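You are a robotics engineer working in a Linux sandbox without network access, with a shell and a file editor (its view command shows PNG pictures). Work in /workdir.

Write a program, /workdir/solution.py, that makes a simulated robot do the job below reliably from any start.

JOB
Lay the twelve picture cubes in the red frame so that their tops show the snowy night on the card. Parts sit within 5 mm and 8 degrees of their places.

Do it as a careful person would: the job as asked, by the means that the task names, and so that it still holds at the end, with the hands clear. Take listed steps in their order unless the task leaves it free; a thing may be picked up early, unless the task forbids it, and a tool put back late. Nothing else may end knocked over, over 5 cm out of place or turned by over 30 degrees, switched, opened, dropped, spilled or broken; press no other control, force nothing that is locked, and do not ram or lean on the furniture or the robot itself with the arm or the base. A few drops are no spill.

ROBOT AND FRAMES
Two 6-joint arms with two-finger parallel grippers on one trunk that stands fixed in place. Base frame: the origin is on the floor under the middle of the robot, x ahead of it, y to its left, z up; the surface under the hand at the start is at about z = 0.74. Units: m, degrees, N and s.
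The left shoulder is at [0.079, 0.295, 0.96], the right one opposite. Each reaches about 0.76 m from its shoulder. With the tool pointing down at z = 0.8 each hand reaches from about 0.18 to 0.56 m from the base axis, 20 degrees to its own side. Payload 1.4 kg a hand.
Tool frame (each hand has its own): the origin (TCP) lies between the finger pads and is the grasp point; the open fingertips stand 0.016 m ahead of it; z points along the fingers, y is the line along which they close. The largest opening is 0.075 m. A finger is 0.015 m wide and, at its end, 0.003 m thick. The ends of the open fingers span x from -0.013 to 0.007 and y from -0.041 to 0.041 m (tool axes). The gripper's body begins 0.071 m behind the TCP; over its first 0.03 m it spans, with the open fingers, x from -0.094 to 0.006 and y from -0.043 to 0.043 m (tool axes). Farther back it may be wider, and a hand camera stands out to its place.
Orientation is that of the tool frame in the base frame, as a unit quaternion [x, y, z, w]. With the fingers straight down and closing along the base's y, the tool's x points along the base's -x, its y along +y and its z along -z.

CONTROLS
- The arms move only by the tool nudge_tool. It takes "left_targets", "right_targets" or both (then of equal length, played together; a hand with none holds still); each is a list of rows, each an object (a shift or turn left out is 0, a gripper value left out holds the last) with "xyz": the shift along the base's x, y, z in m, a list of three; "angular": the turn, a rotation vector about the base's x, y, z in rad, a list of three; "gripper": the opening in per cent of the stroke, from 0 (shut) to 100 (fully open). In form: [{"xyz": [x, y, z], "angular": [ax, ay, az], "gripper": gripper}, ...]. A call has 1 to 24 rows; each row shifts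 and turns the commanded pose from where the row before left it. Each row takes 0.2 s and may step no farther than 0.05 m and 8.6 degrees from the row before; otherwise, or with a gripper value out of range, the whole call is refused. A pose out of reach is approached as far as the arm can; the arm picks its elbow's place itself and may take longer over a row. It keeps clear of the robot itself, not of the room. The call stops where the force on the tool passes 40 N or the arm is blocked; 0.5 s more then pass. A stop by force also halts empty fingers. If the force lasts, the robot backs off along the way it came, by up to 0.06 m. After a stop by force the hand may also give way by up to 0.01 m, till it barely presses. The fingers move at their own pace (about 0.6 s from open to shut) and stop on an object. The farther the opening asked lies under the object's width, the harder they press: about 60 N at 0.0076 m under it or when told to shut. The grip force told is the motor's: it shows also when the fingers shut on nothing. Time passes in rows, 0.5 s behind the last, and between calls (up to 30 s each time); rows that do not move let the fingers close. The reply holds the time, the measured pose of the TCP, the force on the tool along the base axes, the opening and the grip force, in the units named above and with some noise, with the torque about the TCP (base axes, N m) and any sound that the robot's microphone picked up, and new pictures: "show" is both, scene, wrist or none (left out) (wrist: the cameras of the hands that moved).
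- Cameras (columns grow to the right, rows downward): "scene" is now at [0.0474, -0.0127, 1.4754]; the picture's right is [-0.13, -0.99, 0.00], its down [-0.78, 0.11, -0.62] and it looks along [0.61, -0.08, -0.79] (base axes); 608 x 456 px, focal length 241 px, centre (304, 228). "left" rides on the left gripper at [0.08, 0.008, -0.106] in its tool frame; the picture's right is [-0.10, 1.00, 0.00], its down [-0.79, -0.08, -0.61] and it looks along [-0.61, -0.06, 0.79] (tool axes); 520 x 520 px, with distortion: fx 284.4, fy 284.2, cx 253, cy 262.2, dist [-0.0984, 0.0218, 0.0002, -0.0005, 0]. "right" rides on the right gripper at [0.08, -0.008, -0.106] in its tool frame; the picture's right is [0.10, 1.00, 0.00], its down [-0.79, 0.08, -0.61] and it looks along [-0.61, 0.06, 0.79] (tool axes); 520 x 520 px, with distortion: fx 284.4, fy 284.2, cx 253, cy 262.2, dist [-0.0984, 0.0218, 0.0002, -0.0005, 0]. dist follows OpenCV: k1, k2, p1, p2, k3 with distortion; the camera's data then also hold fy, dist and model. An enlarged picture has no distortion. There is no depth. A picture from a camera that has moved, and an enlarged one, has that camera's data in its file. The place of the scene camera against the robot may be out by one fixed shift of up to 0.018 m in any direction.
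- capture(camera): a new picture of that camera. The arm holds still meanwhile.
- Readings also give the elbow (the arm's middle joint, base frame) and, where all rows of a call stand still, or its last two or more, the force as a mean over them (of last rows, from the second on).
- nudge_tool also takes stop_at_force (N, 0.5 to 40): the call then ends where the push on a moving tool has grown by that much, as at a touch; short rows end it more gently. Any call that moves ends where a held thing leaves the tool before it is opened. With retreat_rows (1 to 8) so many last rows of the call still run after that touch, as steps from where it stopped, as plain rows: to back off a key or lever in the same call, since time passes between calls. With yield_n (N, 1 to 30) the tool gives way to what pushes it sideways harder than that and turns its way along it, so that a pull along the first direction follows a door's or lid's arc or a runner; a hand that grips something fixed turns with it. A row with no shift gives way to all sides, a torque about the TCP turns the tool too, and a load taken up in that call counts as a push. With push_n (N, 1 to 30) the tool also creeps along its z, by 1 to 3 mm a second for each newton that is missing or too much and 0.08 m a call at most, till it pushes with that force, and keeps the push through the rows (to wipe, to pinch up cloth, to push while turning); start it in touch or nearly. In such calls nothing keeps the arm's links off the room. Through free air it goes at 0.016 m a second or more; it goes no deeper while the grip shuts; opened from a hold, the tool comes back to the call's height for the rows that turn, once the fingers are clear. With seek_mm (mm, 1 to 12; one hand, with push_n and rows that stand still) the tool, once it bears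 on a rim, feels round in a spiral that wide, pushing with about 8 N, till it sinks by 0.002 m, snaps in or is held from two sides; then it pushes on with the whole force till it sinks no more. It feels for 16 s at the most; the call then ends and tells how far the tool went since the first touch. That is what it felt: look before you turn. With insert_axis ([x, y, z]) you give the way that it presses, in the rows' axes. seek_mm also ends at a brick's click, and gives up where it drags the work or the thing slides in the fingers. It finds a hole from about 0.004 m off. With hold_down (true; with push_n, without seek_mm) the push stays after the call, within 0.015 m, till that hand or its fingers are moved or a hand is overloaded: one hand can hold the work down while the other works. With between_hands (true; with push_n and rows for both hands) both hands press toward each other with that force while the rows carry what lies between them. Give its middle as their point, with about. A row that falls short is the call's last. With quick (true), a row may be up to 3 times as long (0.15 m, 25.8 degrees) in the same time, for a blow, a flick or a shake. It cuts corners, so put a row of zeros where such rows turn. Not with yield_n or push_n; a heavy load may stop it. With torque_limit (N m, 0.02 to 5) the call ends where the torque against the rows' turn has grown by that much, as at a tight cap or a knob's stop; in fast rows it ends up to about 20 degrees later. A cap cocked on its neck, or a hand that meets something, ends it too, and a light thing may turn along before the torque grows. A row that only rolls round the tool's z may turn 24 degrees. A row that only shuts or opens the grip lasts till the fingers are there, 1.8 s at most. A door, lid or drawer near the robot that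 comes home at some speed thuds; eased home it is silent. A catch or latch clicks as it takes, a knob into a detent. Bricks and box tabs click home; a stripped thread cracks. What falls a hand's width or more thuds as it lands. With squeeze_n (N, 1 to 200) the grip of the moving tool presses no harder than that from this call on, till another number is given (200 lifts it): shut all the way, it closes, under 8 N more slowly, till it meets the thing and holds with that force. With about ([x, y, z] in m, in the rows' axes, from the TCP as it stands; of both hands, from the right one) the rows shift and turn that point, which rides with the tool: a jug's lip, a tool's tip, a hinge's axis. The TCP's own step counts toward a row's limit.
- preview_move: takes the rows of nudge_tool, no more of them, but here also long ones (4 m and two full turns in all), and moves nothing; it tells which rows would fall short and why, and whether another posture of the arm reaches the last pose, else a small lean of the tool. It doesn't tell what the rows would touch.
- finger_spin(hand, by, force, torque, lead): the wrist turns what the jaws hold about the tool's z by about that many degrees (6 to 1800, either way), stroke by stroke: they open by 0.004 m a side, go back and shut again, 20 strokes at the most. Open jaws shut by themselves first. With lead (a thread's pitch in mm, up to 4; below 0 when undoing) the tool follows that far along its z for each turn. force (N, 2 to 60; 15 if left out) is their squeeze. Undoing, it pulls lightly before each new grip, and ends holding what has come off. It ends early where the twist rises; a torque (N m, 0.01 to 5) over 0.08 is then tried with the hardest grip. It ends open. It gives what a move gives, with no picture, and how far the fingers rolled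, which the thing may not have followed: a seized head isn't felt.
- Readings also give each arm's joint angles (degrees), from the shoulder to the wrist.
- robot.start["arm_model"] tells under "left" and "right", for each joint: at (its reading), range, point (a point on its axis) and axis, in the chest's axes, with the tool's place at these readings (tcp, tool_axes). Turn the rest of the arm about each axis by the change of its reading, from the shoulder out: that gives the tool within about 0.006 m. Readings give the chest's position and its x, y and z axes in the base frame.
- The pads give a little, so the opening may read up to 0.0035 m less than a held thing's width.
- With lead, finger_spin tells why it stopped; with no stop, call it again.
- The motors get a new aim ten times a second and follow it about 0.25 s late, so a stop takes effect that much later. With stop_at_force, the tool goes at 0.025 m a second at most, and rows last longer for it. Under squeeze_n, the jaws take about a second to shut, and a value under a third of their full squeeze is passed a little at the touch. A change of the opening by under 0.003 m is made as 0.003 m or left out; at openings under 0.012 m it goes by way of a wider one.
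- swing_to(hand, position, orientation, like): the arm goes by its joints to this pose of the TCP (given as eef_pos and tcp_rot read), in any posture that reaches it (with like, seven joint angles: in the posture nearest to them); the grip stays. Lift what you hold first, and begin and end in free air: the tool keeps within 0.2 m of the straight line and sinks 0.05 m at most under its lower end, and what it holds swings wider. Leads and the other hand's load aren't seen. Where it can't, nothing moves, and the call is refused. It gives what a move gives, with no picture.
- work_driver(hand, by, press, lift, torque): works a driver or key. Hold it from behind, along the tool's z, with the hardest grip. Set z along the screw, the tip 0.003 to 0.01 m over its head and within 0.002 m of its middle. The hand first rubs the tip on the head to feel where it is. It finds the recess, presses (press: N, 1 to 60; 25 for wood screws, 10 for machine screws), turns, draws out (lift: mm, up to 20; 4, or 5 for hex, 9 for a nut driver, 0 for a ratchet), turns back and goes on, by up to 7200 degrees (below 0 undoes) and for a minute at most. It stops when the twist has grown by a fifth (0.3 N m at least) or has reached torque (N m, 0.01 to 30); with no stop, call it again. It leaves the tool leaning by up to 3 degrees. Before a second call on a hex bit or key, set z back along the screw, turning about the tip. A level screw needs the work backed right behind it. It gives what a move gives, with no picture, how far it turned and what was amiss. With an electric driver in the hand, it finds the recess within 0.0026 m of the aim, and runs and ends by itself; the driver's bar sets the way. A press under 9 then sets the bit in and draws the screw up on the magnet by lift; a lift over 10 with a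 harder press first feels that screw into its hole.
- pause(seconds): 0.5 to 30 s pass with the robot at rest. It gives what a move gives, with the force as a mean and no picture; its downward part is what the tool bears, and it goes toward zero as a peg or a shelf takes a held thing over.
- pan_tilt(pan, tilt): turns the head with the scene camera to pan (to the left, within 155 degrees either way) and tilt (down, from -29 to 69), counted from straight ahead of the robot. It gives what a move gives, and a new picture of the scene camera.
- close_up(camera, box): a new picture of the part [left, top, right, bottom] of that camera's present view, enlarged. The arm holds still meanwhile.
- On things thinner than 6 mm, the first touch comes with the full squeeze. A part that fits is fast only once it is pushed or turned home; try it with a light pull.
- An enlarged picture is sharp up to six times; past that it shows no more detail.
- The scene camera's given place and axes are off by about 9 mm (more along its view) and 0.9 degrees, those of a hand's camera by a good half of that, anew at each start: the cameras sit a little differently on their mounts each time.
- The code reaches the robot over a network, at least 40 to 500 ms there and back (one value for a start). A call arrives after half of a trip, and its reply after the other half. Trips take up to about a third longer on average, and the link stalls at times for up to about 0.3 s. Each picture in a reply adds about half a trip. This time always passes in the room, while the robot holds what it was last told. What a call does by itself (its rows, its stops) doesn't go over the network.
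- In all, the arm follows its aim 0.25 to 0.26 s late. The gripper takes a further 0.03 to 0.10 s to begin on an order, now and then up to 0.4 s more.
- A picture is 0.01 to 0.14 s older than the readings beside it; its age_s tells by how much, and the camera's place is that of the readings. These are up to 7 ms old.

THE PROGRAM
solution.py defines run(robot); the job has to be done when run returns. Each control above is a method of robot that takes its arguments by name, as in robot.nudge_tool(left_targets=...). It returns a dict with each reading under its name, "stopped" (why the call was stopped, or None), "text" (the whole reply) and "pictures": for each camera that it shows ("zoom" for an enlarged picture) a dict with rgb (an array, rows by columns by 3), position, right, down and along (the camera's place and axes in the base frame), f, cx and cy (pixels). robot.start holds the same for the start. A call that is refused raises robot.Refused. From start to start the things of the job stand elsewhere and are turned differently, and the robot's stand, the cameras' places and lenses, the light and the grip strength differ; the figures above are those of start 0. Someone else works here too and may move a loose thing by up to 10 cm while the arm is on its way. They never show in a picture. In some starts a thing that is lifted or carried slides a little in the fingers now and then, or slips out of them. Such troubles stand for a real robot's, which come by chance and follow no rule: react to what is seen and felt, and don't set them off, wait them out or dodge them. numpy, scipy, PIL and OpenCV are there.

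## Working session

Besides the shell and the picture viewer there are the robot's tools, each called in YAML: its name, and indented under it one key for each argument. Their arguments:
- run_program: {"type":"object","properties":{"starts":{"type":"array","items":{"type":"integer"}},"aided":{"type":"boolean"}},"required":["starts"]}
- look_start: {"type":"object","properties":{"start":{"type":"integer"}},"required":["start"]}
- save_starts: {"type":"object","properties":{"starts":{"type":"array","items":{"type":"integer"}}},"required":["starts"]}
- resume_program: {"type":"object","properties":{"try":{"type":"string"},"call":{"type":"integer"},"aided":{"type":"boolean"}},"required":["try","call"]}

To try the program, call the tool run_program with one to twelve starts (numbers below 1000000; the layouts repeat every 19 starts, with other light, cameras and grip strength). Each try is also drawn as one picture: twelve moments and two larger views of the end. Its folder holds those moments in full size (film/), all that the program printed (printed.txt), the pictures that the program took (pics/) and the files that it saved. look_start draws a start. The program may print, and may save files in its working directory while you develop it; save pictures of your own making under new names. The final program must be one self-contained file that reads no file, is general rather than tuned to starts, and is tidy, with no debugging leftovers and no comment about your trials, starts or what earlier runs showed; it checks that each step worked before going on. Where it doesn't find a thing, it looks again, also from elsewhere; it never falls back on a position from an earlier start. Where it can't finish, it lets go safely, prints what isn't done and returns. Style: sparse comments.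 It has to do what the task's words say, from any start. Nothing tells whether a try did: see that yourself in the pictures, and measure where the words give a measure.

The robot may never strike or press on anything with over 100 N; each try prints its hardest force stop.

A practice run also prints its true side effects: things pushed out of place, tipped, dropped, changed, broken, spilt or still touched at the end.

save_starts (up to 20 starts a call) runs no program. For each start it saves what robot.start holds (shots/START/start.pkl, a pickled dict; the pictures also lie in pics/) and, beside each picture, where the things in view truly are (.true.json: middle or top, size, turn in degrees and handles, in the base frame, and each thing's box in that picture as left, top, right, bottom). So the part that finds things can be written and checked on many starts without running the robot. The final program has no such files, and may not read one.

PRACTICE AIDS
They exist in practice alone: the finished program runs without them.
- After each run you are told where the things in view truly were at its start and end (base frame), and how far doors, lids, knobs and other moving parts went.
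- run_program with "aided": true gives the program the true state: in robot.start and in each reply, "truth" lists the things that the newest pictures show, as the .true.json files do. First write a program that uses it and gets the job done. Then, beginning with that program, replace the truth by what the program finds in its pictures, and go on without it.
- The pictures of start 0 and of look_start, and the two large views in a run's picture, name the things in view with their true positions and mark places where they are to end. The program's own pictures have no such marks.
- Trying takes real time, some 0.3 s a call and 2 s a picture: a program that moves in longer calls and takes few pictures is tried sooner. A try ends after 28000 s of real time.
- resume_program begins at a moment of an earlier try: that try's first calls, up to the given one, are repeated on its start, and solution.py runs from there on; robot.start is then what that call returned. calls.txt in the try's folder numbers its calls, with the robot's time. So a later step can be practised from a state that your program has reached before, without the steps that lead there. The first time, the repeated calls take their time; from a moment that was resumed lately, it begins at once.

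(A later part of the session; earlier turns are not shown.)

```bash
cd /workdir && cat src/d_plan.py
```

```text
# ---------------------------------------------------------------- planning

HOVER = 0.07
DEPTH = 0.0095
MIDDLE = np.array([-0.003, 0, 0.011])
YAWS = np.arange(24) * 15 * DEG
AXES = np.vstack([np.eye(3), -np.eye(3)])
PLAY = 2 * INNER - EDGE * np.array([COLS, ROWS])
TRUNK = pose(p=(-0.05, 0, 0.6)), np.array([0.216, 0.436, 0.318])


class Cube:
    """If the tile is known, the pose's z face carries it. Blank marks the faces seen to carry none."""

    def __init__(self, T, tile):
        self.T, self.tile = T, tile
        self.seated = False
        self.blank, self.looks = np.zeros(len(FACES), bool), 0

    @property
    def perched(self):
        return not self.seated and self.T[2, 3] > TABLE + HALF + 2 * MM


def cell(tile):
    row, col = divmod(tile, COLS)
    return pose(p=((col - (COLS - 1) / 2) * EDGE, ((ROWS - 1) / 2 - row) * EDGE, FLOOR + HALF))


class Table:
    """What stands where."""

    def __init__(self, frame, card, outline):
        self.frame, self.card, self.outline = frame, card, outline
        self.cubes = []
        self.failed = []

    def move_frame(self, F):
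        for cube in self.cubes:
            if cube.seated:
                cube.T = F @ inv(self.frame) @ cube.T
        self.frame = F

    def boxes(self, skip=None):
        wall, middle = (OUTER - INNER) / 2, (OUTER + INNER) / 2
        out = [(c.T, HALF) for c in self.cubes if c is not skip]
        for sign in (-1, 1):
            out.append((self.frame @ pose(p=(sign * middle[0], 0, RIM / 2)), (wall[0], OUTER[1], RIM / 2)))
            out.append((self.frame @ pose(p=(0, sign * middle[1], RIM / 2)), (OUTER[0], wall[1], RIM / 2)))
        return out

    def rests(self, T, eye):
        """The poses along the line of sight in which a cube would rest on what is there."""
        ray = (T[:3, 3] - eye) / (T[2, 3] - eye[2])
        poses = pose(T[:3, :3], T[:3, 3] + (TABLE + np.arange(0.014, 0.085, MM) - T[2, 3])[:, None] * ray)
        P = apply(poses, grid(*[np.linspace(-1, 1, 7) * (HALF - 1.5 * MM)] * 3))
        boxes = self.boxes() + [(self.frame, (*OUTER, FLOOR))]
        gaps = np.min([box_distance(P, *box) for box in boxes] + [P[..., 2] - TABLE], 0)
        free, out = gaps.min(1) > 0, []
        for k in 1 + np.flatnonzero(free[1:] & ~free[:-1]):
            touching = cv2.convexHull(P[k, gaps[k] < 4 * MM, :2].astype(np.float32))
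            if cv2.pointPolygonTest(touching, tuple(poses[k, :2, 3]), True) > -2 * MM:
                out.append(moved(poses[k], MM * ray))
        return out

    def gap(self, P, radius, skip=None):
        """For each set of balls, the least distance to anything (0.06 at most)."""
        sides = min(self.outline[:, 1].min(), -0.5), max(self.outline[:, 1].max(), 0.5)
        d = np.minimum(np.minimum(P[..., 1] - sides[0], sides[1] - P[..., 1]) - 0.01, P[..., 2] - TABLE)
        near = P[..., 0] - radius < 0.22
        d[near] = np.minimum(d[near], box_distance(P[near], *TRUNK))
        near = apply(inv(self.card), P)[..., 2] - radius < 0.07
        d[near] = np.minimum(d[near], box_distance(P[near], self.card @ pose(p=CARD_MIDDLE), CARD_HALF) - 4 * MM)
        low = P[..., 2] - radius < TABLE + 0.13
        points, least = P[low], d[low]
        for T, half in self.boxes(skip):
            least = np.minimum(least, box_distance(points, T, half))
        d[low] = least
        return np.minimum((d - radius).min(-1), 0.06)

    def clearance(self, arm, q, opening, skip=None, held=None):
        frames = links(arm.side, q)
        balls = hand_balls(arm.side, opening)
        if held is not None:
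            balls = np.vstack([balls, np.c_[apply(held, grid(*[span(HALF, HALF)] * 3)), np.zeros(27)]])
        limb = np.stack([frames[3][:, :3, 3] * t + frames[2][:, :3, 3] * (1 - t) for t in (0.25, 0.5, 0.75, 1)], 1)
        return self.gap(np.concatenate([apply(frames[-1], balls[:, :3]), limb], 1), np.r_[balls[:, 3], [0.05] * 4], skip)

    def effort(self, arm, tools, opening, skip, strict=1.0):
        """How awkward each tool pose is, with the way down to it; infinite if it can't be had."""
        q = joints(arm.side, tools)
        room = np.minimum(arm.room(q), arm.room(joints(arm.side, raised(tools, HOVER))))
        cost = np.full(room.shape, np.inf)
        ok = room > strict * 4 * DEG
        gap = self.clearance(arm, q[ok], opening, skip)
        cost[ok] = np.where(gap > strict * 3 * MM, 2.5 * np.maximum(1 - gap / 0.014, 0) ** 2, np.inf)
        return cost + 1.5 * np.maximum(1 - room / (18 * DEG), 0) ** 2 + 1.5 * (1 + tools[..., 2, 2])

    def route(self, arm, goal, opening, skip=None):
        """Postures on a free way to the goal; the arm tucks in as far as it has to."""
        t = np.linspace(0, 1, 161)[:, None]
        for tuck in (0, 0.04, 0.08, 0.14, 0.25, 0.5, 1):
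            path = arm.q + (goal - arm.q) * (t if tuck < 0.1 else np.clip(2 * t - 0.5, 0, 1))
            path[:, 1:4] += tuck * np.minimum(1, 4 * np.minimum(t, 1 - t)) * (PARK - path)[:, 1:4]
            gap = self.clearance(arm, path, opening, skip, arm.held)
            if gap.min() >= min(0.018, gap[0] - 2 * MM, gap[-1] - 2 * MM):
                return in_rows(arm, path)
        raise Trouble(f"no free way for the {arm.name} arm")

    def outlooks(self, arm, point, distances, pitches):
        """Postures, well clear of everything, in which the hand's camera has the point in view."""
        yaw, pitch, distance = grid(YAWS, np.radians(pitches), distances).T
        R = attitude(yaw, pitch)
        sight = apply(arm.mount, distance[:, None] * (0, -math.sin(18 * DEG), math.cos(18 * DEG)))
        q = joints(arm.side, pose(R, point - (R @ sight[..., None])[..., 0]))
        q = q[arm.room(q) > 10 * DEG]
        return q[self.clearance(arm, q, STROKE) > 0.042]

    def free_spots(self, skip):
        """Places for a cube, and a cost for how near each is to the table's edge."""
        spots = grid(np.arange(0.27, 0.56, 0.04), span(0.36, 0.04), [TABLE + HALF])
        gaps = self.gap(spots[:, None], np.zeros(1), skip)
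        room = np.min([box_distance(spots, *box) for box in self.boxes(skip)], 0)
        inside = np.array([cv2.pointPolygonTest(self.outline.astype(np.float32), tuple(p[:2]), True) for p in spots])
        free = np.flatnonzero((gaps > 0.019) & (room > 0.055) & (inside > 0.08))
        if not len(free):
            raise Trouble("there is no free spot on the table")
        free = free[far_apart(spots[free], 44)]
        return spots[free], 12 * np.maximum(0.18 - inside[free], 0)


def in_rows(arm, path):
    T = tool_pose(arm.side, path)
    turn = norm(rotvec(T[1:, :3, :3] @ np.swapaxes(T[:-1, :3, :3], 1, 2)))
    length = np.r_[0, np.cumsum(np.maximum(norm(np.diff(T[:, :3, 3], axis=0)) / 0.036, turn / (6.5 * DEG)) + 1e-9)]
    count = int(length[-1]) + 2
    at = np.linspace(0, length[-1], count + 1)[1:]
    at[-2] = max(at[-2], length[-1] - 0.4)
    return np.stack([np.interp(at, length, angles) for angles in path.T], -1)


def grip_poses(centre, yaw, pitch, shallow):
    """Tool poses that hold a flat cube by its middle, or by its top alone so as to reach in beside others."""
    R = attitude(yaw, pitch)
    if not shallow:
        return pose(R, centre - R @ MIDDLE)
    ahead, up = 0.005 * np.tan(pitch) - 0.002, HALF - DEPTH + 0.0055 * np.abs(np.sin(pitch))
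    return pose(R, centre + np.stack([ahead * np.cos(yaw), ahead * np.sin(yaw), up], -1) - R @ TIP)


def on_edge(tilt):
    """How much higher a cube's middle is when it stands tilted on an edge."""
    return HALF * (np.cos(tilt) + np.abs(np.sin(tilt)) - 1)


def turn_key(axis, pointer, steps):
    """Numbers a turn by the cube's axis that is nearest to one vector, and another one's angle about it."""
    k = np.argmax(axis @ AXES.T, -1)
    angle = np.arctan2((pointer * AXES[(k + 1) % 3]).sum(-1), (pointer * AXES[(k + 2) % 3]).sum(-1))
    return k * steps + np.round(angle * steps / (2 * math.pi) + 0.01).astype(int) % steps


def hold_key(R_cube, R_tool):
    R = np.swapaxes(R_cube, -1, -2) @ R_tool
    return turn_key(R[..., 1], R[..., 2], 36)


class Step:
    """Take the cube with this grasp (the tool in the cube's frame) to the tool pose `to`, or else to its cell."""

    def __init__(self, cost, arm, cube, grasp, opening, to=None):
        self.cost, self.arm, self.cube, self.grasp, self.opening, self.to = cost, arm, cube, grasp, opening, to


class Planner:
    def __init__(self, table, arms, opening, twists=(0,)):
        self.table, self.arms, self.opening, self.twists = table, arms, opening, np.radians(twists)

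    def picks(self, cube, shallow, twists=(0,)):
        """Grasps of the cube where it lies: the tool in the cube's frame, and the cost for each arm."""
        U = upright(cube.T)
        turn, pitch, twist = grid(YAWS[::6], np.arange(-40, 56, 5) * DEG, twists).T
        tools = U @ grip_poses(np.zeros(3), turn + twist, pitch, shallow)
        cost = np.array([self.table.effort(arm, tools, self.opening, cube) for arm in self.arms])
        for arm, tool in self.table.failed:
            alike = (tools[:, :3, :3] * tool[:3, :3]).sum((1, 2)) > 1 + 2 * math.cos(12 * DEG)
            cost[self.arms.index(arm)] += 1.5 * alike * (norm(tools[:, :3, 3] - tool[:3, 3]) < 0.025)
        return inv(cube.T) @ tools, cost + 6 * np.abs(twist)

    def into_cell(self, cube, grasps):
        tools = self.table.frame @ raised(cell(cube.tile), DEPTH + 0.014) @ grasps
        aslant = np.arccos(np.clip(-tools[:, 2, 2], -1, 1))
        return np.array([1.5 * self.table.effort(arm, tools, EDGE + 0.008, cube) + 8 * np.maximum(aslant - 22 * DEG, 0)
                         for arm in self.arms])

    def direct(self, cube):
        if cube.tile is None or cube.T[2, 2] < 0.75:
            return None
        grasps, cost = self.picks(cube, True)
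        cost = cost + self.into_cell(cube, grasps)
        a, g = np.unravel_index(cost.argmin(), cost.shape)
        return Step(cost[a, g], self.arms[a], cube, grasps[g], self.opening) if np.isfinite(cost[a, g]) else None

    def by_stages(self, cube, aside=False):
        """The first move of the cheapest series of moves over free spots of the table.

        It ends in the cube's cell, or just out of the way, or, if its tile is unknown, with an unseen face up.
        """
        spots, risk = self.table.free_spots(cube)
        spot, yaw, pitch = grid(range(len(spots)), YAWS, np.arange(-50, 61, 10) * DEG).T
        spot = spot.astype(int)
        # Beyond these pitches the hand would meet the table, so the cube is let go a little aslant.
        taken = np.clip(pitch, -32 * DEG, 50 * DEG)
        tools = grip_poses(spots[spot], yaw, taken, False)
        tools[:, 2, 3] += on_edge(pitch - taken)
        effort = np.array([self.table.effort(arm, tools, self.opening, cube) for arm in self.arms])
        a, e = np.nonzero(np.isfinite(effort))
        lying = spin(2, yaw[e])[:, None] @ TURNS
        rests = spot[e, None] * 144 + turn_key(lying[..., 2, :], lying[..., 0, :], 24)
        holds = a[:, None] * 216 + hold_key(lying, attitude(yaw[e], pitch[e])[:, None])
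        aslant = np.abs(pitch - taken)[e, None]
        far = (risk + 0.6 * norm(spots - self.table.frame[:3, 3]))[spot[e], None]
        put, lift = 1.5 + effort[a, e, None] + 3 * aslant + far, np.where(aslant > 0, np.inf, effort[a, e, None])

        in_hand, at_rest = np.full(2 * 216, np.inf), np.full(len(spots) * 144, np.inf)
        if aside:
            at_rest[rests] = np.where(lying[..., 2, 2] > 0.9, 0, 1)
        elif cube.tile is None:
            at_rest[rests] = np.where((lying[..., 2, :] @ FACES[~cube.blank, :, 2].T).max(-1) > 0.9, 0, np.inf)
        else:
            grasps = grip_poses(np.zeros(3), *grid(YAWS[::6], np.arange(-30, 51, 10) * DEG).T, True)
            in_hand.reshape(2, -1)[:, hold_key(np.eye(3), grasps[:, :3, :3])] = self.into_cell(cube, grasps)
            np.minimum.at(at_rest, rests, np.where(lying[..., 2, 2] > 0.9, lift + in_hand[holds], np.inf))
        for _ in range(4):
            total = put + at_rest[rests]
            in_hand[:] = np.inf
            np.minimum.at(in_hand, holds, total)
            np.minimum.at(at_rest, rests, lift + in_hand[holds])

        (deep, deep_cost), (shallow, shallow_cost) = (self.picks(cube, s, self.twists) for s in (False, True))
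        grasps, cost = np.concatenate([deep, shallow]), np.hstack([deep_cost, shallow_cost + 1.2])
        keys = np.arange(2)[:, None] * 216 + hold_key(np.eye(3), grasps[:, :3, :3])
        cost = cost + in_hand[keys]
        k, g = np.unravel_index(cost.argmin(), cost.shape)
        if not np.isfinite(cost[k, g]):
            return None
        way = 0.6 * norm(spots[spot[e]] - cube.T[:3, 3])[:, None]
        best = np.where(holds == keys[k, g], total + way, np.inf).min(1).argmin()
        return Step(cost[k, g], self.arms[k], cube, grasps[g], self.opening, tools[e[best]])
```

```bash
cd /workdir && sed -n 1,360p src/e_task.py
```

```text
# ---------------------------------------------------------------- the job

LOOKS, MOVES, SETBACKS = 4, 100, 16


class Job:
    def __init__(self, robot):
        self.robot = robot
        self.arms = [Arm(robot, "left"), Arm(robot, "right")]
        self.table = self.tiles = self.colour = self.corner = self.head = None
        self.scene_fix = np.eye(4)

    # ------------------------------------------------------------ getting about

    def travel(self, arm, goal, opening=None):
        for other in self.arms:
            if other is not arm:
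                self.park(other)
        width = arm.opening if opening is None else opening
        arm.follow(self.table.route(arm, goal, width, arm.cube), True, opening)

    def park(self, arm):
        if np.abs(arm.q - PARK).max() > 8 * DEG:
            if self.table is None:
                arm.follow(in_rows(arm, np.linspace(arm.q, PARK, 60)))
            else:
                arm.follow(self.table.route(arm, PARK, arm.opening))

    # ------------------------------------------------------------ looking over the table

    def photograph(self):
        """A sharp picture of the whole table from the head."""
        for arm in self.arms:
            self.park(arm)
        uv = self.head.project(np.array([(x, y, z) for x, z in ((0.16, TABLE), (0.87, 1.0)) for y in (-0.64, 0.64)]))
        low, high = np.maximum(uv.min(0), 0), np.minimum(uv.max(0), self.head.size)
        size = self.head.size * self.head.f[0] / 1200
        starts = [np.linspace(a, b - s, math.ceil((b - a - 2) / (s - 2))) for a, b, s in zip(low, high, size)]
        view = View(stitch([self.robot.close_up(camera="scene", box=[*map(float, at), *map(float, at + size)])
                            ["pictures"]["zoom"] for at in grid(*starts)]))
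        view.T = self.scene_fix @ view.T
        return view

    def first_look(self, pan, tilt):
        self.head, self.scene_fix = View(self.robot.pan_tilt(pan=pan, tilt=tilt)["pictures"]["scene"]), np.eye(4)
        for arm in self.arms:
            arm.bias, arm.mount, arm.balance = np.zeros(6), arm.given_mount, 1.0
        view = self.photograph()
        quad = find_card(view)
        if quad is None:
            raise Trouble("the card was not found")
        score, F = search_frame(view, (0.47, 0), (0.3, 0.5), np.arange(0, 180, 4) * DEG)
        fit = fit_model(view, frame_edges, F, spread(20, (1, 1, 5)), (8, 5, 3, 2))
        if fit.support < 0.4:
            raise Trouble("the frame was not found")
        # The frame's known size shows how far the head's camera is out along its view.
        x, y, _ = on_plane(view, view.project(fit.T[:3, 3]), TABLE)[0]
        F = flat_poses([x, y, yaw_of(fit.T)], TABLE)
        self.scene_fix = F @ inv(fit.T)
        view.T = self.scene_fix @ view.T
        near, far = label_marks(view, F)
        if far > near:
            F = F @ pose(spin(2, math.pi))
        self.tiles, self.colour = Tiles(view, quad), table_colour(view, F[:3, 3])
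        self.table = Table(F, card_pose(view, quad), on_plane(view, table_parts(view, self.colour)[0], TABLE)[:, :2])
        # Filling from the farthest corner leaves the tightest places nearest to the arms.
        self.corner = np.where((F[:3, 3] - (0.06, 0, TABLE)) @ F[:3, :2] > 0, 1, -1)
        self.add_loose(view)

    def clutter(self, view):
        """A mask of what lies on the table, the card apart."""
        mask = table_parts(view, self.colour)[1]
        paint(mask, view, apply(self.table.card, box_corners(CARD_HALF * (1, 1, 0)) + CARD_MIDDLE * (1, 1, 0)), 0, 2)
        return mask

    def is_new(self, s):
        cubes = self.table.cubes
        return len(cubes) < COUNT and not any(overlap(c.T, s.T) or (s.tile is not None and c.tile == s.tile) for c in cubes)

    def add_loose(self, view):
        """Takes note of the cubes that the head sees flat on the table."""
        mask = self.clutter(view)
        paint(mask, view, apply(self.table.frame, box_corners((*OUTER, RIM / 2)) + RIM / 2 * EZ), 0, 2)
        P, covered = within(view, mask, TABLE + HALF, 0.0025, 0.012)
        count, labels = cv2.connectedComponents(covered.astype(np.uint8))
        found = []
        for spots in (P[labels == k][:4000] for k in range(1, count)):
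            for score, T in flat_candidates(view, spots, min(3 + len(spots) // 60, 24)):
                if score > 0.3 and not any(s.tile is not None and overlap(s.T, T) for s in found):
                    found.append(read_cube(view, self.tiles, T, spread((5, 5, 3), (1, 1, 6))))
                    found[-1].support *= score > 0.42
        for s in sorted(found, key=lambda s: -s.merit):
            if (s.tile is not None or s.support > 0.6) and self.is_new(s):
                self.table.cubes.append(Cube(levelled(s.T, TABLE + HALF), s.tile))
        log('cubes', [(c.tile, c.T[:2, 3].round(3).tolist()) for c in self.table.cubes if not c.seated])  #dev

    def strays(self, view):
        """Guesses, best first, at cubes that have fallen into the frame or onto something."""
        table, mask = self.table, self.clutter(view)
        plain = [c for c in table.cubes if c.tile is not None and self.tiles.match(view, c.T, c.tile) > 0.8]
        middles = np.array([apply(c.T, HALF * EZ) for c in plain]).reshape(-1, 3)
        for cube in table.cubes:
            if not cube.seated:
                paint(mask, view, apply(cube.T, 0.6 * CORNERS), 0)
            elif cube in plain:
                paint(mask, view, apply(cube.T, CORNERS[1::2] * (0.4, 0.4, 1)), 0)
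        fine, coarse = (P[covered] for P, covered in (within(view, mask, TABLE + 0.032, step, 0.01)
                                                      for step in (0.002, 0.0035)))
        others, found = [c.T for c in table.cubes], []
        flat, tilted = flat_candidates(view, fine, 80, 0.005, 7 * DEG), tilted_candidates(view, coarse)
        for guesses, tilt, bonus in ((flat, 0.3, 0.25), (tilted, 4, 0)):
            for _, T in guesses:
                T = fit_cube(view, self.tiles, T, None, spread(5, (tilt, tilt, 5)), others).T
                for X in table.rests(T, view.eye):
                    if not hidden(view.eye, middles, [X]).any():
                        s = read_cube(view, self.tiles, X, spread((3, 3, 1), (tilt, tilt, 4)), others)
                        found.append((s.merit + outline_scores(view, s.T[None])[0] + bonus, s))
        found.sort(key=lambda f: -f[0])
        log('strays', [(round(float(w), 2), s.tile, s.T[:3, 3].round(3).tolist(), round(lean(s.T) / DEG)) for w, s in found[:4]])  #dev
        return [s for worth, s in found if worth > 1.3]

    def add_strays(self, view):
        """Takes note of those strays that a hand's camera bears out."""
        refuted = []
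        for s in self.strays(view):
            if self.is_new(s) and len(refuted) < 4 and not any(
                    norm(offset(T, named_like(s.T, T)) / np.repeat((0.008, 10 * DEG), 3)) < 1 for T in refuted):
                cube = Cube(s.T, s.tile)
                self.table.cubes.append(cube)
                if not self.confirm(cube):
                    self.table.cubes.remove(cube)
                    refuted.append(s.T)

    def sweep(self):
        """Looks for missing cubes with the hands' cameras, first where the trunk is in the head's way."""
        for point in grid((0.19, 0.38, 0.57), span(0.45, 0.18), [TABLE + HALF]):
            if len(self.table.cubes) == COUNT:
                return
            arm = self.arms[int(point[1] < 0)]
            q = self.table.outlooks(arm, point, (0.24, 0.3), (-20, 0, 15, 30))
            if len(q):
                self.travel(arm, q[arm.room(q).argmax()], STROKE)
                view, others = arm.view(), [c.T for c in self.table.cubes]
                spots = point + grid(span(0.11, 0.0025), span(0.11, 0.0025), [0])
                room = np.min([box_distance(spots, *box) for box in self.table.boxes() + [(self.table.frame, (*OUTER, RIM))]], 0)
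                for score, T in flat_candidates(view, spots[(room > 0.015) & view.contains(view.project(spots), 15)], 3):
                    s = read_cube(view, self.tiles, T, spread((5, 5, 3), (1.2, 1.2, 6)), others)
                    log('sweep', point, score, s.support, s.tile, s.T[:3, 3])  #dev
                    if score > 0.45 and s.support > 0.8 and self.is_new(s):
                        self.table.cubes.append(Cube(levelled(s.T, TABLE + HALF), s.tile))

    def survey(self):
        """Finds the frame and every cube afresh."""
        view = self.photograph()
        table = self.table
        fit = self.find_frame(view, table.frame, spread((8, 8, 1), (0.3, 0.3, 4)), 0.14)
        table.move_frame(flat_poses([*fit.T[:2, 3], yaw_of(fit.T)], TABLE))
        quad = find_card(view)
        if quad is not None:
            table.card = card_pose(view, quad)
        before, unseen = table.cubes, []
        table.cubes = [c for c in before if c.seated]
        for cube in table.cubes:
            others = [c.T for c in table.cubes if c is not cube]
            s = locate_cube(view, self.tiles, cube.T, cube.tile, spread((4, 4, 0.5), (0.5, 0.5, 4)), 0.01, 12 * DEG, others)
            log('  in', cube.tile, round(s.match, 2), round(s.support, 2), offset(table.frame @ cell(cube.tile), s.T))  #dev
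            if s.match > 0.7 and near_cell(inv(table.frame) @ s.T, cube.tile):
                cube.T = levelled(s.T, TABLE + FLOOR + HALF)
            else:
                unseen.append(cube)
        self.add_loose(view)
        for cube in table.cubes:
            if cube.tile is None:
                for old in before:
                    if old.tile is None and norm(old.T[:3, 3] - cube.T[:3, 3]) < 0.01:
                        cube.T, cube.blank, cube.looks = named_like(cube.T, old.T), old.blank, old.looks
                self.note_faces(view, cube, cube.T)
        if len(table.cubes) < COUNT:
            self.add_strays(view)
        # A seated cube that wasn't seen counts as still there only if another one covers it.
        gone = [c for c in unseen if not hidden(view.eye, apply(c.T, CORNERS[1::2] * (0.6, 0.6, 1)),
                                                [other.T for other in table.cubes if other.perched]).any()]
        if gone:
            table.cubes = [c for c in table.cubes if c not in gone]
            return self.survey()
        self.sweep()
        log('survey seated', [c.tile for c in table.cubes if c.seated], len(table.cubes))  #dev

    def note_faces(self, view, cube, T):
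        faces = T @ pose(FACES)
        others = [c.T for c in self.table.cubes if c is not cube]
        cube.blank |= np.array([facing(view, X) > 0.4 and not hidden(view.eye, apply(X, CORNERS[1::2] * (0.7, 0.7, 1)), others).any()
                                for X in faces])
        if cube.blank.all():
            cube.blank[:] = False

    def find_frame(self, view, guess, prior, radius, cubes=(), reach=4 * MM):
        """Fits the frame, with the cubes in it, near the guess; failing that, within the radius."""
        seated = [c for c in self.table.cubes if c.seated]
        riders = [(inv(self.table.frame) @ c.T, self.tiles.model(c.tile, top_only=True), spread(1, 1.5)) for c in seated]
        px = max(reach * view.px_per_m(guess[:3, 3]), 4)
        fit = fit_model(view, frame_edges, guess, prior, (px, 0.55 * px, 2.5, 2), cubes, riders=riders)
        if fit.support < 0.55 and radius:
            _, start = search_frame(view, guess[:2, 3], radius, yaw_of(guess) + span(40, 4) * DEG)
            other = fit_model(view, frame_edges, start, spread(12, 3), (1.6 * px, px, 0.55 * px, 2.5, 2), cubes, riders=riders)
            fit = max(fit, other, key=lambda f: f.support)
        log('frame', round(fit.support, 2), offset(guess, fit.T))  #dev
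        if fit.support < 0.35:
            raise Trouble("the frame is not where it was")
        for cube, X in zip(seated, fit.riders):
            cube.T = self.table.frame @ X
        return fit

    # ------------------------------------------------------------ calibrating the arms on the frame

    def viewpoints(self, arm, count):
        for distances, pitches in (((0.22, 0.28), (-20, 0, 15, 28)), ((0.22, 0.28, 0.34), (0, 15, 28, 36)),
                                   ((0.28, 0.34, 0.42), (15, 28, 36, 42))):
            q = self.table.outlooks(arm, self.table.frame[:3, 3], distances, pitches)
            if len(q) >= 2 * count:
                break
        if len(q) < 3:
            raise Trouble(f"the {arm.name} hand can't get a view of the frame")
        q = q[far_apart(q * (2, 1, 1, 1, 1, 0.6), count, norm(q - q.mean(0)).argmin())]
        return q[np.argsort(q[:, 5])]

    def calibrate(self):
        """Finds each arm's joint offsets and its camera's mount from views of the frame and of the fingers."""
        sights, tips = [], []
        first, mounts = self.table.frame, [arm.mount for arm in self.arms]

        def settle(x):
            for arm, mount, y in zip(self.arms, mounts, x[3:].reshape(2, 12)):
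                arm.bias, arm.mount = y[:6], moved(mount, y[6:9], y[9:])
            return moved(first, (x[0], x[1], 0), x[2] * EZ)

        def misfit(x):
            F = settle(x)
            out = [x / np.r_[0.012, 0.012, DEG, np.tile(np.repeat((0.6 * DEG, 2.2 * DEG, 0.005, 0.5 * DEG), 3), 2)]]
            for arm, read, seen, weight in sights:
                out.append(weight @ offset(F, tool_pose(arm.side, read + arm.bias) @ arm.mount @ seen))
            for arm, view, P, uv in tips:
                view.T = arm.mount
                out.append((view.project(P) - uv).ravel() / 0.2)
            return np.concatenate(out)

        x, F = np.zeros(27), first
        for arm in self.arms:
            pictures = []
            for q in self.viewpoints(arm, 6):
                self.travel(arm, q, STROKE)
                if not pictures:
                    arm.balance = self.colour / table_colour(arm.view(), first[:3, 3], 0.15)
                view = arm.view()
                pictures.append(arm.picture["rgb"])
                try:
                    fit = self.find_frame(view, F, spread(15, 3), 0.13, reach=8 * MM)
                except Trouble:
                    continue
                doubt = np.linalg.inv(fit.info + spread(50, 10)) + np.linalg.inv(spread(1.3, 0.35))
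                sights.append((arm, arm.read, inv(view.T) @ fit.T, np.linalg.cholesky(np.linalg.inv(doubt)).T))
                x = least_squares(misfit, x, x_scale=0.01).x
                F = settle(x)
                if np.abs(misfit(x)[3:]).max() > 6:
                    raise Trouble("the views of the frame don't agree")
            if sum(sight[0] is arm for sight in sights) < 3:
                raise Trouble(f"the {arm.name} hand's camera does not find the frame")
            # The fingers alone are dark in every picture.
            view = View(dict(arm.picture, rgb=np.max(pictures, 0)), arm.mount)
            tips.append((arm, view, *fingertips(view, arm.opening)))
            x = least_squares(misfit, x, x_scale=0.01).x
            F = settle(x)
        log('calib', x[:3], np.degrees(x[3:9]), x[9:15], np.degrees(x[15:21]), x[21:], '\n', misfit(x)[27:].round(1))  #dev
        shift = F @ inv(first)
        self.scene_fix = shift @ self.scene_fix
        self.table.frame, self.table.card = F, shift @ self.table.card
        self.table.outline = self.table.outline @ shift[:2, :2].T + shift[:2, 3]
        for cube in self.table.cubes:
            cube.T = shift @ cube.T

    def prepare(self):
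        for pan, tilt in ((0, 54), (-10, 50), (10, 50), (0, 46), (0, 58)):
            try:
                self.first_look(pan, tilt)
                self.calibrate()
                frame = self.table.frame
                self.survey()
                if norm(offset(frame, self.table.frame)[:3]) < 5 * MM:
                    return
                raise Trouble("the frame was moved meanwhile")
            except Trouble as trouble:
                log('TROUBLE', trouble)  #dev
                reason = trouble
        raise reason

    # ------------------------------------------------------------ picking up

    def sight(self, arm, cube, guess, doubt, least=0.5):
        """The cube's pose as the hand's camera shows it, within about `doubt` of the guess."""
        view = arm.view()
        near = [c.T for c in self.table.cubes if c is not cube and norm(c.T[:3, 3] - guess[:3, 3]) < 0.15]
        near = [guess @ inv(cube.T) @ T for T in near] if cube.perched else near
        tilt = 4 if lean(cube.T) > DEG else 1.2
        s = locate_cube(view, self.tiles, guess, cube.tile, spread((6, 6, 3), (tilt, tilt, 6)), doubt, 16 * DEG, near)
        log('sight', cube.tile, round(s.support, 2), round(s.match, 2), round(facing(view, s.T), 2), offset(guess, s.T))  #dev
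        if s.support < (0.3 if s.match > MATCH else least):
            raise Trouble("a cube is not where it was")
        return s.T

    def examine(self, arm, cube, least=0.5):
        """Brings what is known of a cube up to date from the hand's camera; gives its pose as the arm has it."""
        view, to_arm = arm.view(), np.eye(4)
        if cube.perched:
            to_arm = self.find_frame(view, self.table.frame, spread(5, 1.5), 0, [cube.T], 7 * MM).T @ inv(self.table.frame)
        seen = self.sight(arm, cube, to_arm @ cube.T, 0.008 if cube.perched else 0.022, least)
        cube.T = inv(to_arm) @ seen if cube.perched else levelled(seen, TABLE + HALF)
        if cube.tile is None:
            s = read_cube(view, self.tiles, seen, spread((4, 4, 3), (1.2, 1.2, 4)))
            log('study', s.tile, round(s.match, 2), cube.blank * 1.0)  #dev
            if s.tile is not None and all(c.tile != s.tile for c in self.table.cubes):
                cube.T, cube.tile = named_like(cube.T, s.T), s.tile
            else:
                self.note_faces(view, cube, seen)
        return seen

    def go_and_see(self, cube, faces, slant):
        """Takes a hand's camera to where it sees most of these faces of a cube; gives the arm, if any can."""
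        faces, best = cube.T @ pose(faces), (0, None, None)
        others = [c.T for c in self.table.cubes if c is not cube]
        for arm in self.arms:
            for q in self.table.outlooks(arm, cube.T[:3, 3], (0.2, 0.25), (-45, -30, -10, 10, 25, 35)):
                eye, middles = (tool_pose(arm.side, q) @ arm.mount)[:3, 3], apply(faces, HALF * EZ)
                facings = (unit(eye - middles) * faces[:, :3, 2]).sum(1) * ~hidden(eye, middles, others)
                worth = np.minimum(facings[facings > slant], 0.7).sum() * (1 + 0.1 * arm.room(q))
                best = max(best, (worth, arm, q), key=lambda b: b[0])
        worth, arm, q = best
        log('LOOK', worth, cube.blank * 1.0)  #dev
        if arm is not None:
            self.travel(arm, q, STROKE)
        return arm

    def look_round(self, cube):
        """Looks for an unknown cube's tile on the sides that have not been seen."""
        while cube.tile is None and cube.looks < LOOKS:
            cube.looks += 1
            arm = self.go_and_see(cube, FACES[~cube.blank], 0.5)
            if arm is None:
                cube.looks = LOOKS
            else:
                self.examine(arm, cube)

    def confirm(self, cube):
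        """Whether a stray is really there; if it has fallen into its own cell, it may stay."""
        arm = self.go_and_see(cube, FACES, 0.25)
        try:
            if arm is not None:
                self.examine(arm, cube, 0.7)
        except Trouble:
```

```bash
cd /workdir && sed -n 361,710p src/e_task.py; cat src/z_dev.py src/x_force.py
```

```text
            return False
        if cube in self.due() and near_cell(inv(self.table.frame) @ cube.T, cube.tile):
            cube.T, cube.seated = levelled(cube.T, TABLE + FLOOR + HALF), True
        return True

    def check_hold(self, arm):
        """Measures how the cube sits in the fingers."""
        if not arm.pinching:
            raise Trouble("the fingers have lost the cube")
        view, tile = arm.view(), arm.cube.tile
        view.T = arm.mount
        prior = spread((5, 1.5, 5), (1.5, 8, 1.5))
        best = fit_cube(view, self.tiles, arm.held, tile, prior)
        if best.support < 0.85:
            down = unit(-arm.T[2, :3] * (1, 0, 1))
            slides = grid(np.arange(-0.006, 0.023, 0.0015), span(0.006, 0.002), span(16, 4) * DEG)
            poses = pose(spin(1, slides[:, 2]) @ arm.held[:3, :3], arm.held[:3, 3] + slides[:, :2] @ (down, np.cross(EY, down)))
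            for _, T in peaks(poses, outline_scores(view, poses), 8, 0.004, 6 * DEG):
                s = fit_cube(view, self.tiles, T, tile, prior)
                if s.merit > best.merit + 0.05:
                    best = s
        if norm(best.T[:3, 3] - arm.held[:3, 3]) > 2 * MM:
            best = fit_cube(view, self.tiles, best.T, tile, prior)
        log('hold', tile, round(best.support, 2), round(best.match, 2), arm.opening, best.T[:3, 3], offset(arm.held, best.T))  #dev
        if best.support > 0.4:
            arm.held = best.T
        return best.support > 0.4

    def pick(self, step, seen):
        arm, cube = step.arm, step.cube
        above = apply(cube.T, CORNERS)[:, 2].max() + 0.014 - apply(cube.T @ step.grasp, TIP)[2]
        arm.line(raised(seen @ step.grasp, above), look=True)
        for attempt in range(4):
            seen = self.sight(arm, cube, seen, 0.01)
            miss = offset(arm.T, seen @ step.grasp)
            log('miss', miss)  #dev
            if abs(miss[2]) < 1.3 * MM and norm(miss[:2]) < 3 * MM and norm(miss[3:]) < 3 * DEG or attempt == 3:
                break
            arm.line(seen @ step.grasp, 0.012, look=True)
        if norm(miss[:3]) > 7 * MM:
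            raise Trouble("the fingers don't get round the cube")
        arm.grip(EDGE - 0.008)
        if not arm.pinching:
            raise Trouble("the fingers did not close on the cube")
        arm.cube, arm.held = cube, squared(inv(arm.T) @ seen)
        arm.lift(HOVER)
        log('lifted')  #dev
        self.check_hold(arm)

    # ------------------------------------------------------------ putting down

    def let_go(self, arm, opening, height=HOVER):
        arm.grip(opening)
        arm.cube = arm.held = None
        arm.lift(height)

    def set_down(self, arm, tool):
        cube = arm.cube
        self.travel(arm, joints(arm.side, raised(tool, HOVER)))
        self.check_hold(arm)
        tool = raised(tool, TABLE - MM - apply(tool @ arm.held, CORNERS)[:, 2].min())
        # Until the cube is down, the spot counts as taken by something unseen.
        self.table.cubes.append(Cube(levelled(tool @ arm.held, TABLE + HALF), None))
        arm.line(raised(tool, 0.012), 0.012, exact=False)
        if arm.T[2, 3] - tool[2, 3] > 0.025:
            raise Trouble("something is under the cube")
        arm.line(tool, 0.006, exact=False)
        cube.T = self.table.cubes.pop().T
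        self.let_go(arm, EDGE + 0.018)
        self.examine(arm, cube)

    def put_away(self, arm):
        """Sets the held cube on the handiest free spot."""
        spots, risk = self.table.free_spots(arm.cube)
        spot, yaw, tilt = grid(range(len(spots)), YAWS, span(40, 10) * DEG).T
        spot = spot.astype(int)
        R = spin(2, yaw) @ (levelled(arm.T @ arm.held, 0) @ inv(arm.held))[:3, :3] @ spin(1, tilt)
        tools = pose(R, spots[spot] + on_edge(tilt)[:, None] * EZ - R @ arm.held[:3, 3])
        cost = (self.table.effort(arm, tools, EDGE + 0.018, arm.cube) + risk[spot] + 10 * np.abs(tilt)
                + 3 * norm(tools[:, :3, 3] - arm.T[:3, 3]))
        if not np.isfinite(cost).any():
            raise Trouble("no free spot for the cube in the hand")
        self.set_down(arm, tools[cost.argmin()])

    # ------------------------------------------------------------ the order of work

    def due(self):
        """The loose cubes whose neighbours on the filled side are in."""
        done = {c.tile for c in self.table.cubes if c.seated}
        return [c for c in self.table.cubes if not c.seated and c.tile is not None
                and all(n is None or n in done for n in neighbours(c.tile, self.corner))]

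    def plan(self, cubes, aside=False):
        """The best step for one of these cubes; tighter and twisted grasps are tried if the plain ones are poor."""
        steps = []
        for how, good in (((0.06,), 4.6), ((0.05,), 4.6), ((STROKE, (0, -12, 12, -24, 24)), np.inf)):
            planner = Planner(self.table, self.arms, *how)
            if not aside:
                steps += filter(None, map(planner.direct, cubes))
            if all(s.cost > 1.9 for s in steps):
                steps += filter(None, (planner.by_stages(c, aside) for c in cubes))
            if any(s.cost < good for s in steps):
                return min(steps, key=lambda s: s.cost)
        return None

    def next_step(self):
        loose = [c for c in self.table.cubes if not c.seated]
        perched = [c for c in loose if c.perched]
        if perched:
            return self.plan(perched, aside=True)
        wanted = self.due() + [c for c in loose if c.tile is None]
        crowding = [c for c in loose if any(0 < norm(c.T[:3, 3] - w.T[:3, 3]) < 0.09 for w in wanted)]
        return self.plan(self.due()) or self.plan(wanted) or self.plan(crowding, aside=True)

    def carry_out(self, step):
        arm, cube = step.arm, step.cube
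        log('STEP', cube.tile, arm.name, round(step.cost, 2), cube.T[:3, 3], round(math.degrees(math.acos(-(cube.T @ step.grasp)[2, 2]))), None if step.to is None else step.to[:3, 3])  #dev
        self.table.failed.append((arm, cube.T @ step.grasp))
        self.travel(arm, joints(arm.side, raised(cube.T @ step.grasp, HOVER)), step.opening)
        tile, seen = cube.tile, self.examine(arm, cube)
        tool = cube.T @ step.grasp
        if cube.tile == tile:
            if not np.isfinite(self.table.effort(arm, tool[None], step.opening, cube, 0.4)[0]):
                log('REPLAN')  #dev
                return
            self.pick(step, seen)
            if np.abs(apply(inv(arm.held), TIP)).max() > HALF - 3.5 * MM:
                log('SLID')  #dev
                self.put_away(arm)
            elif step.to is None:
                Placing(self, arm).carry_out()
            else:
                self.set_down(arm, step.to)
        self.table.failed.pop()

    def withdraw(self, arm):
        """Gets the hand clear and empty."""
        height = max(TABLE + 0.125 - arm.T[2, 3], 0.005)
        if arm.cube is not None and arm.pinching:
            arm.lift(height)
            self.put_away(arm)
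        elif arm.cube is not None or height > 0.005:
            self.let_go(arm, max(arm.opening, EDGE + 0.01), height)

    def undone(self):
        """The squares of the card that, at the last look, had no cube well within the tolerance."""
        misses = {c.tile: offset(self.table.frame @ cell(c.tile), c.T) for c in self.table.cubes if c.seated}
        return [tile for tile in range(COUNT)
                if tile not in misses or norm(misses[tile][:3]) > 4.5 * MM or norm(misses[tile][3:]) > 7 * DEG]

    def work(self):
        """Makes one move after another; after any setback, and at the end, the table is looked over afresh."""
        self.prepare()
        setbacks, stale, fresh = 0, False, True
        for _ in range(MOVES):
            try:
                if stale:
                    for arm in self.arms:
                        self.withdraw(arm)
                    self.survey()
                    stale, fresh = False, True
                if fresh and not self.undone():
                    return
                for cube in self.table.cubes:
                    self.look_round(cube)
                step = self.next_step()
                if step is not None:
                    fresh = False
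                    self.carry_out(step)
                elif fresh:
                    setbacks += 4
                    raise Trouble("no cube that is needed can be found and taken")
                else:
                    stale = True
            except (Trouble, self.robot.Refused) as trouble:
                log('TROUBLE', trouble)  #dev
                setbacks, stale = setbacks + 1, True
                if setbacks > SETBACKS:
                    raise
        raise Trouble("it takes too many moves")

    def leave(self, arm):
        """Puts down whatever the hand still holds, if need be just where it is, and parks the arm."""
        try:
            self.withdraw(arm)
        except Trouble:
            if arm.cube is not None and arm.pinching:
                tools = np.array([raised(arm.T, -depth) for depth in np.arange(0, 0.3, 0.002)])
                free = self.table.clearance(arm, joints(arm.side, tools), arm.opening, arm.cube, arm.held) > MM
                arm.line(tools[free.argmin()], 0.006, exact=False)
            self.let_go(arm, EDGE + 0.018)
        self.park(arm)


def near_cell(T, tile):
    """Whether a cube, given in the frame's axes, lies flat and so near its cell that its neighbours will square it."""
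    d = offset(cell(tile), T)
    return norm(d[:2]) < 0.014 and abs(d[2]) < 3.5 * MM and norm(d[3:5]) < 8 * DEG and abs(d[5]) < 18 * DEG


def overlap(A, B):
    return norm(A[:3, 3] - B[:3, 3]) < 0.034


def squared(held):
    """A cube's pose in the tool frame once the fingers have centred it and lie flat on it."""
    axis = max(AXES @ held[:3, :3].T, key=lambda a: a[1])
    return moved(held, -held[1, 3] * EY, np.cross(axis, EY))


def neighbours(tile, way):
    """The tiles next to this one along the frame's x and y, in the given directions; None for a wall."""
    row, col = divmod(tile, COLS)
    return [r * COLS + c if 0 <= r < ROWS and 0 <= c < COLS else None
            for r, c in ((row, col + way[0]), (row - way[1], col))]


class Placing:
    """Lowers a held cube beside its neighbours and nudges it up to them, by sight.

    Lateral positions count from where the cube lies when all are packed into the first corner, away from it.
    """

    def __init__(self, job, arm):
        self.job, self.arm, self.cube, self.table = job, arm, arm.cube, job.table
        self.away = -job.corner
        self.packed = moved(cell(self.cube.tile), np.r_[job.corner * PLAY / 2, 0])
        self.first, self.last = (np.array([n is None for n in neighbours(self.cube.tile, way)])
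                                 for way in (job.corner, self.away))
        self.F, self.held = self.table.frame, arm.held
        self.error = self.lateral = self.bottom = None

    def tool(self, lateral, bottom):
        return self.F @ moved(self.packed, np.r_[self.away * lateral, bottom - FLOOR]) @ inv(self.arm.held)

    def observe(self, first=False):
        arm = self.arm
        if not self.job.check_hold(arm):
            raise Trouble("the cube can't be made out in the fingers")
        if norm(offset(self.held, arm.held)[3:]) > 15 * DEG:
            raise Trouble("the cube has turned in the fingers")
        prior = spread(5, 1.5) if first else spread((3, 3, 1.5), 0.6)
        self.F = self.job.find_frame(arm.view(), self.F, prior, 0.13 * first, [arm.T @ arm.held], (7 if first else 4) * MM).T
        self.table.move_frame(flat_poses([*self.F[:2, 3], yaw_of(self.F)], TABLE))
        self.error = offset(self.packed, inv(self.F) @ arm.T @ arm.held)
        self.lateral, self.bottom = self.away * self.error[:2], self.error[2] + FLOOR
        log('  at', self.lateral * 1000, round(self.bottom * 1000, 1), np.degrees(self.error[3:]))  #dev

    def go(self, lateral, bottom):
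        log('  go', lateral * np.ones(2) * 1000, round(bottom * 1000, 1))  #dev
        self.arm.line(self.tool(lateral, bottom), 0.008, look=True, touching=bottom < FLOOR + EDGE)
        self.observe()

    def steer(self, lateral, bottom, under, over, tries=4):
        """Moves, and corrects until the cube is level, at the height and at most so far under or over the aim."""
        for attempt in range(tries):
            self.go(lateral, bottom)
            miss = self.lateral - lateral
            if ((miss > -under).all() and (miss < over).all() and abs(self.bottom - bottom) < 2 * MM
                    and np.abs(self.error[3:]).max() < (1.4 + 0.3 * attempt) * DEG):
                return

    def protrusion(self):
        """How far the cubes on the filled side stand out into this cell."""
        out = np.zeros(2)
        for other in self.table.cubes:
            if other.seated:
                P = (apply(inv(self.table.frame) @ other.T, CORNERS) - self.packed[:3, 3])[:, :2] * self.away
                for axis in (0, 1):
                    if P[:, axis].mean() < -HALF and abs(P[:, 1 - axis].mean() - HALF / 2) < EDGE:
                        out[axis] = max(out[axis], P[:, axis].max() + HALF)
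        return out

    def release_height(self):
        """The lowest the cube's bottom can go with the fingers clear of the other cubes."""
        bottoms = FLOOR + np.arange(0.0015, 0.035, 0.0005)
        tools = self.table.frame @ inv(self.F) @ np.array([self.tool(0, b) for b in bottoms])
        free = self.table.clearance(self.arm, joints(self.arm.side, tools), EDGE + 0.006, self.cube) > 1.4 * MM
        return bottoms[np.flatnonzero(~free).max(initial=0)]

    def pass_neighbours(self):
        top = FLOOR + EDGE
        for gap in (4.5 * MM, 7 * MM, 10 * MM):
            wide = self.protrusion() + gap
            if not self.first.all():
                self.steer(wide, top + 0.005, 1.5 * MM, 4 * MM)
            self.go(wide, RIM + 0.005)
            if self.bottom < top - 0.008:
                return
            self.go(self.lateral, top + 0.008)
        raise Trouble("the cube does not go down beside its neighbours")

    def pass_rim(self, bottom):
        for push in (0, 1.2 * MM, 2.4 * MM):
            lateral = np.where(self.last, 0.6 * MM - push, self.protrusion() + 3 * MM)
            if self.last.any() or push:
                self.steer(lateral, RIM + 0.004, np.where(self.last, 4, 2) * MM, np.where(self.last, 1.6 * MM + push, 4 * MM))
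            self.go(lateral, bottom)
            if self.bottom < max(bottom + 2 * MM, RIM - CHAMFER):
                return
            self.go(self.lateral, RIM + 0.004)
        raise Trouble("the cube does not go down into the frame")

    def carry_out(self):
        job, arm = self.job, self.arm
        job.travel(arm, joints(arm.side, self.tool(4.5 * MM, FLOOR + EDGE + 0.022)))
        self.observe(first=True)
        if norm(self.lateral - 4.5 * MM) > 0.025:
            raise Trouble("the frame has been moved")
        self.pass_neighbours()
        bottom = self.release_height()
        self.pass_rim(bottom)
        # A cube let go against the rim's chamfer would be kicked away by it.
        snug = np.where(self.first & (bottom > RIM - CHAMFER - MM), 0.8 * MM, -0.3 * MM)
        self.steer(snug, bottom, 3 * MM, 1.3 * MM, 3)
        job.let_go(arm, EDGE + 0.008, 0.05)
        self.verify()

    def verify(self):
        job, cube, view = self.job, self.cube, self.arm.view()
        self.F = job.find_frame(view, self.F, spread(3, 0.8), 0, [self.F @ self.packed]).T
        others = [self.F @ inv(self.table.frame) @ c.T for c in self.table.cubes if c.seated]
        self.table.move_frame(flat_poses([*self.F[:2, 3], yaw_of(self.F)], TABLE))
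        s = locate_cube(view, job.tiles, self.F @ self.packed, cube.tile, spread((4, 4, 2), (2, 2, 4)), 0.012, 16 * DEG, others)
        log('PLACED', cube.tile, round(s.match, 2), round(s.support, 2), offset(self.packed, inv(self.F) @ s.T) * np.r_[self.away, 1, 1, 1, 1])  #dev
        cube.T = self.table.frame @ inv(self.F) @ s.T
        if s.match < MATCH or not near_cell(inv(self.F) @ s.T, cube.tile):
            raise Trouble("the cube does not sit in its place")
        cube.T, cube.seated = levelled(cube.T, TABLE + FLOOR + HALF), True


def run(robot):
    job = Job(robot)
    try:
        job.work()
        print("All twelve cubes lie in the frame and show the card.")
    except Exception as trouble:
        log('GAVE UP', traceback.format_exc())  #dev
        undone = range(COUNT) if job.table is None else job.undone()
        squares = ", ".join(f"row {tile // COLS + 1} column {tile % COLS + 1}" for tile in undone)
        print(f"Not finished: {trouble}. Not in place: {squares or 'none known, but the last check is missing'}.")
        for arm in job.arms:
            try:
                job.leave(arm)
            except (Trouble, robot.Refused) as trouble:
                print(f"The {arm.name} arm could not be parked: {trouble}.")


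import pickle, time, traceback
LOG = []
REC = None
def log(*a, **k):
    n = len(REC.log) - 1 if REC else 0
    a = tuple(str(x) if isinstance(x, Exception) else x for x in a); LOG.append((n, a, k))
    if k: return
    def f(x):
        if isinstance(x, np.ndarray):
            if x.shape == (6,) and a[0] != 'calib': x = x / np.r_[[MM] * 3, [DEG] * 3]; return np.array2string(x, precision=1, suppress_small=True, max_line_width=300)
            return np.array2string(x, precision=4 if np.abs(x).max() < 0.7 else 1, suppress_small=True, max_line_width=300)
        return str(x)
    with open('dev.txt', 'a') as o: print(n, *map(f, a), file=o)
class Rec:
    def __init__(s, robot):
        s._r = robot; s.start = robot.start; s.Refused = robot.Refused; s.log = [('start', {}, s.strip(robot.start))]
    def strip(s, r):
        return {**r, 'pictures': {c: {k: v for k, v in p.items() if k != 'rgb'} for c, p in r.get('pictures', {}).items()}}
    def __getattr__(s, n):
        f = getattr(s._r, n)
        def g(**kw):
            r = f(**kw); s.log.append((n, kw, s.strip(r))); return r
        return g
_run = run
def run(robot):
    global REC
    REC = Rec(robot)
    try: _run(REC)
    except Exception: print(traceback.format_exc()[-900:])
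    finally:
        pickle.dump(REC.log, open('log.pkl', 'wb')); pickle.dump(LOG, open('dev.pkl', 'wb'))
        print('troubles:', [(n, (str(a[1]).split('): ')[-1])[:34]) for n, a, k in LOG if a[0] == 'TROUBLE'], 'cpu', round(time.process_time()))

_travel = Job.travel
FORCE = dict(rng=None, n=0)
def travel(self, arm, goal, opening=None):
    if FORCE['rng'] is None: FORCE['rng'] = np.random.default_rng(int(abs(self.robot.start['left_eef_pos'][0]) * 1e5) + 7)
    rng = FORCE['rng']; T = tool_pose(arm.side, goal)
    if arm.cube is not None and norm((T @ arm.held)[:2, 3] - self.table.frame[:2, 3]) < 0.085 and FORCE['n'] < 3 and rng.random() < 0.22:
        FORCE['n'] += 1
        if rng.random() < 0.5: goal = joints(arm.side, moved(T, np.r_[rng.normal(0, 0.02, 2), 0], (0, 0, rng.normal(0, 0.15))))
        _travel(self, arm, goal, opening); arm.grip(0.055)
        raise Trouble('FORCED')
    _travel(self, arm, goal, opening)
Job.travel = travel
```

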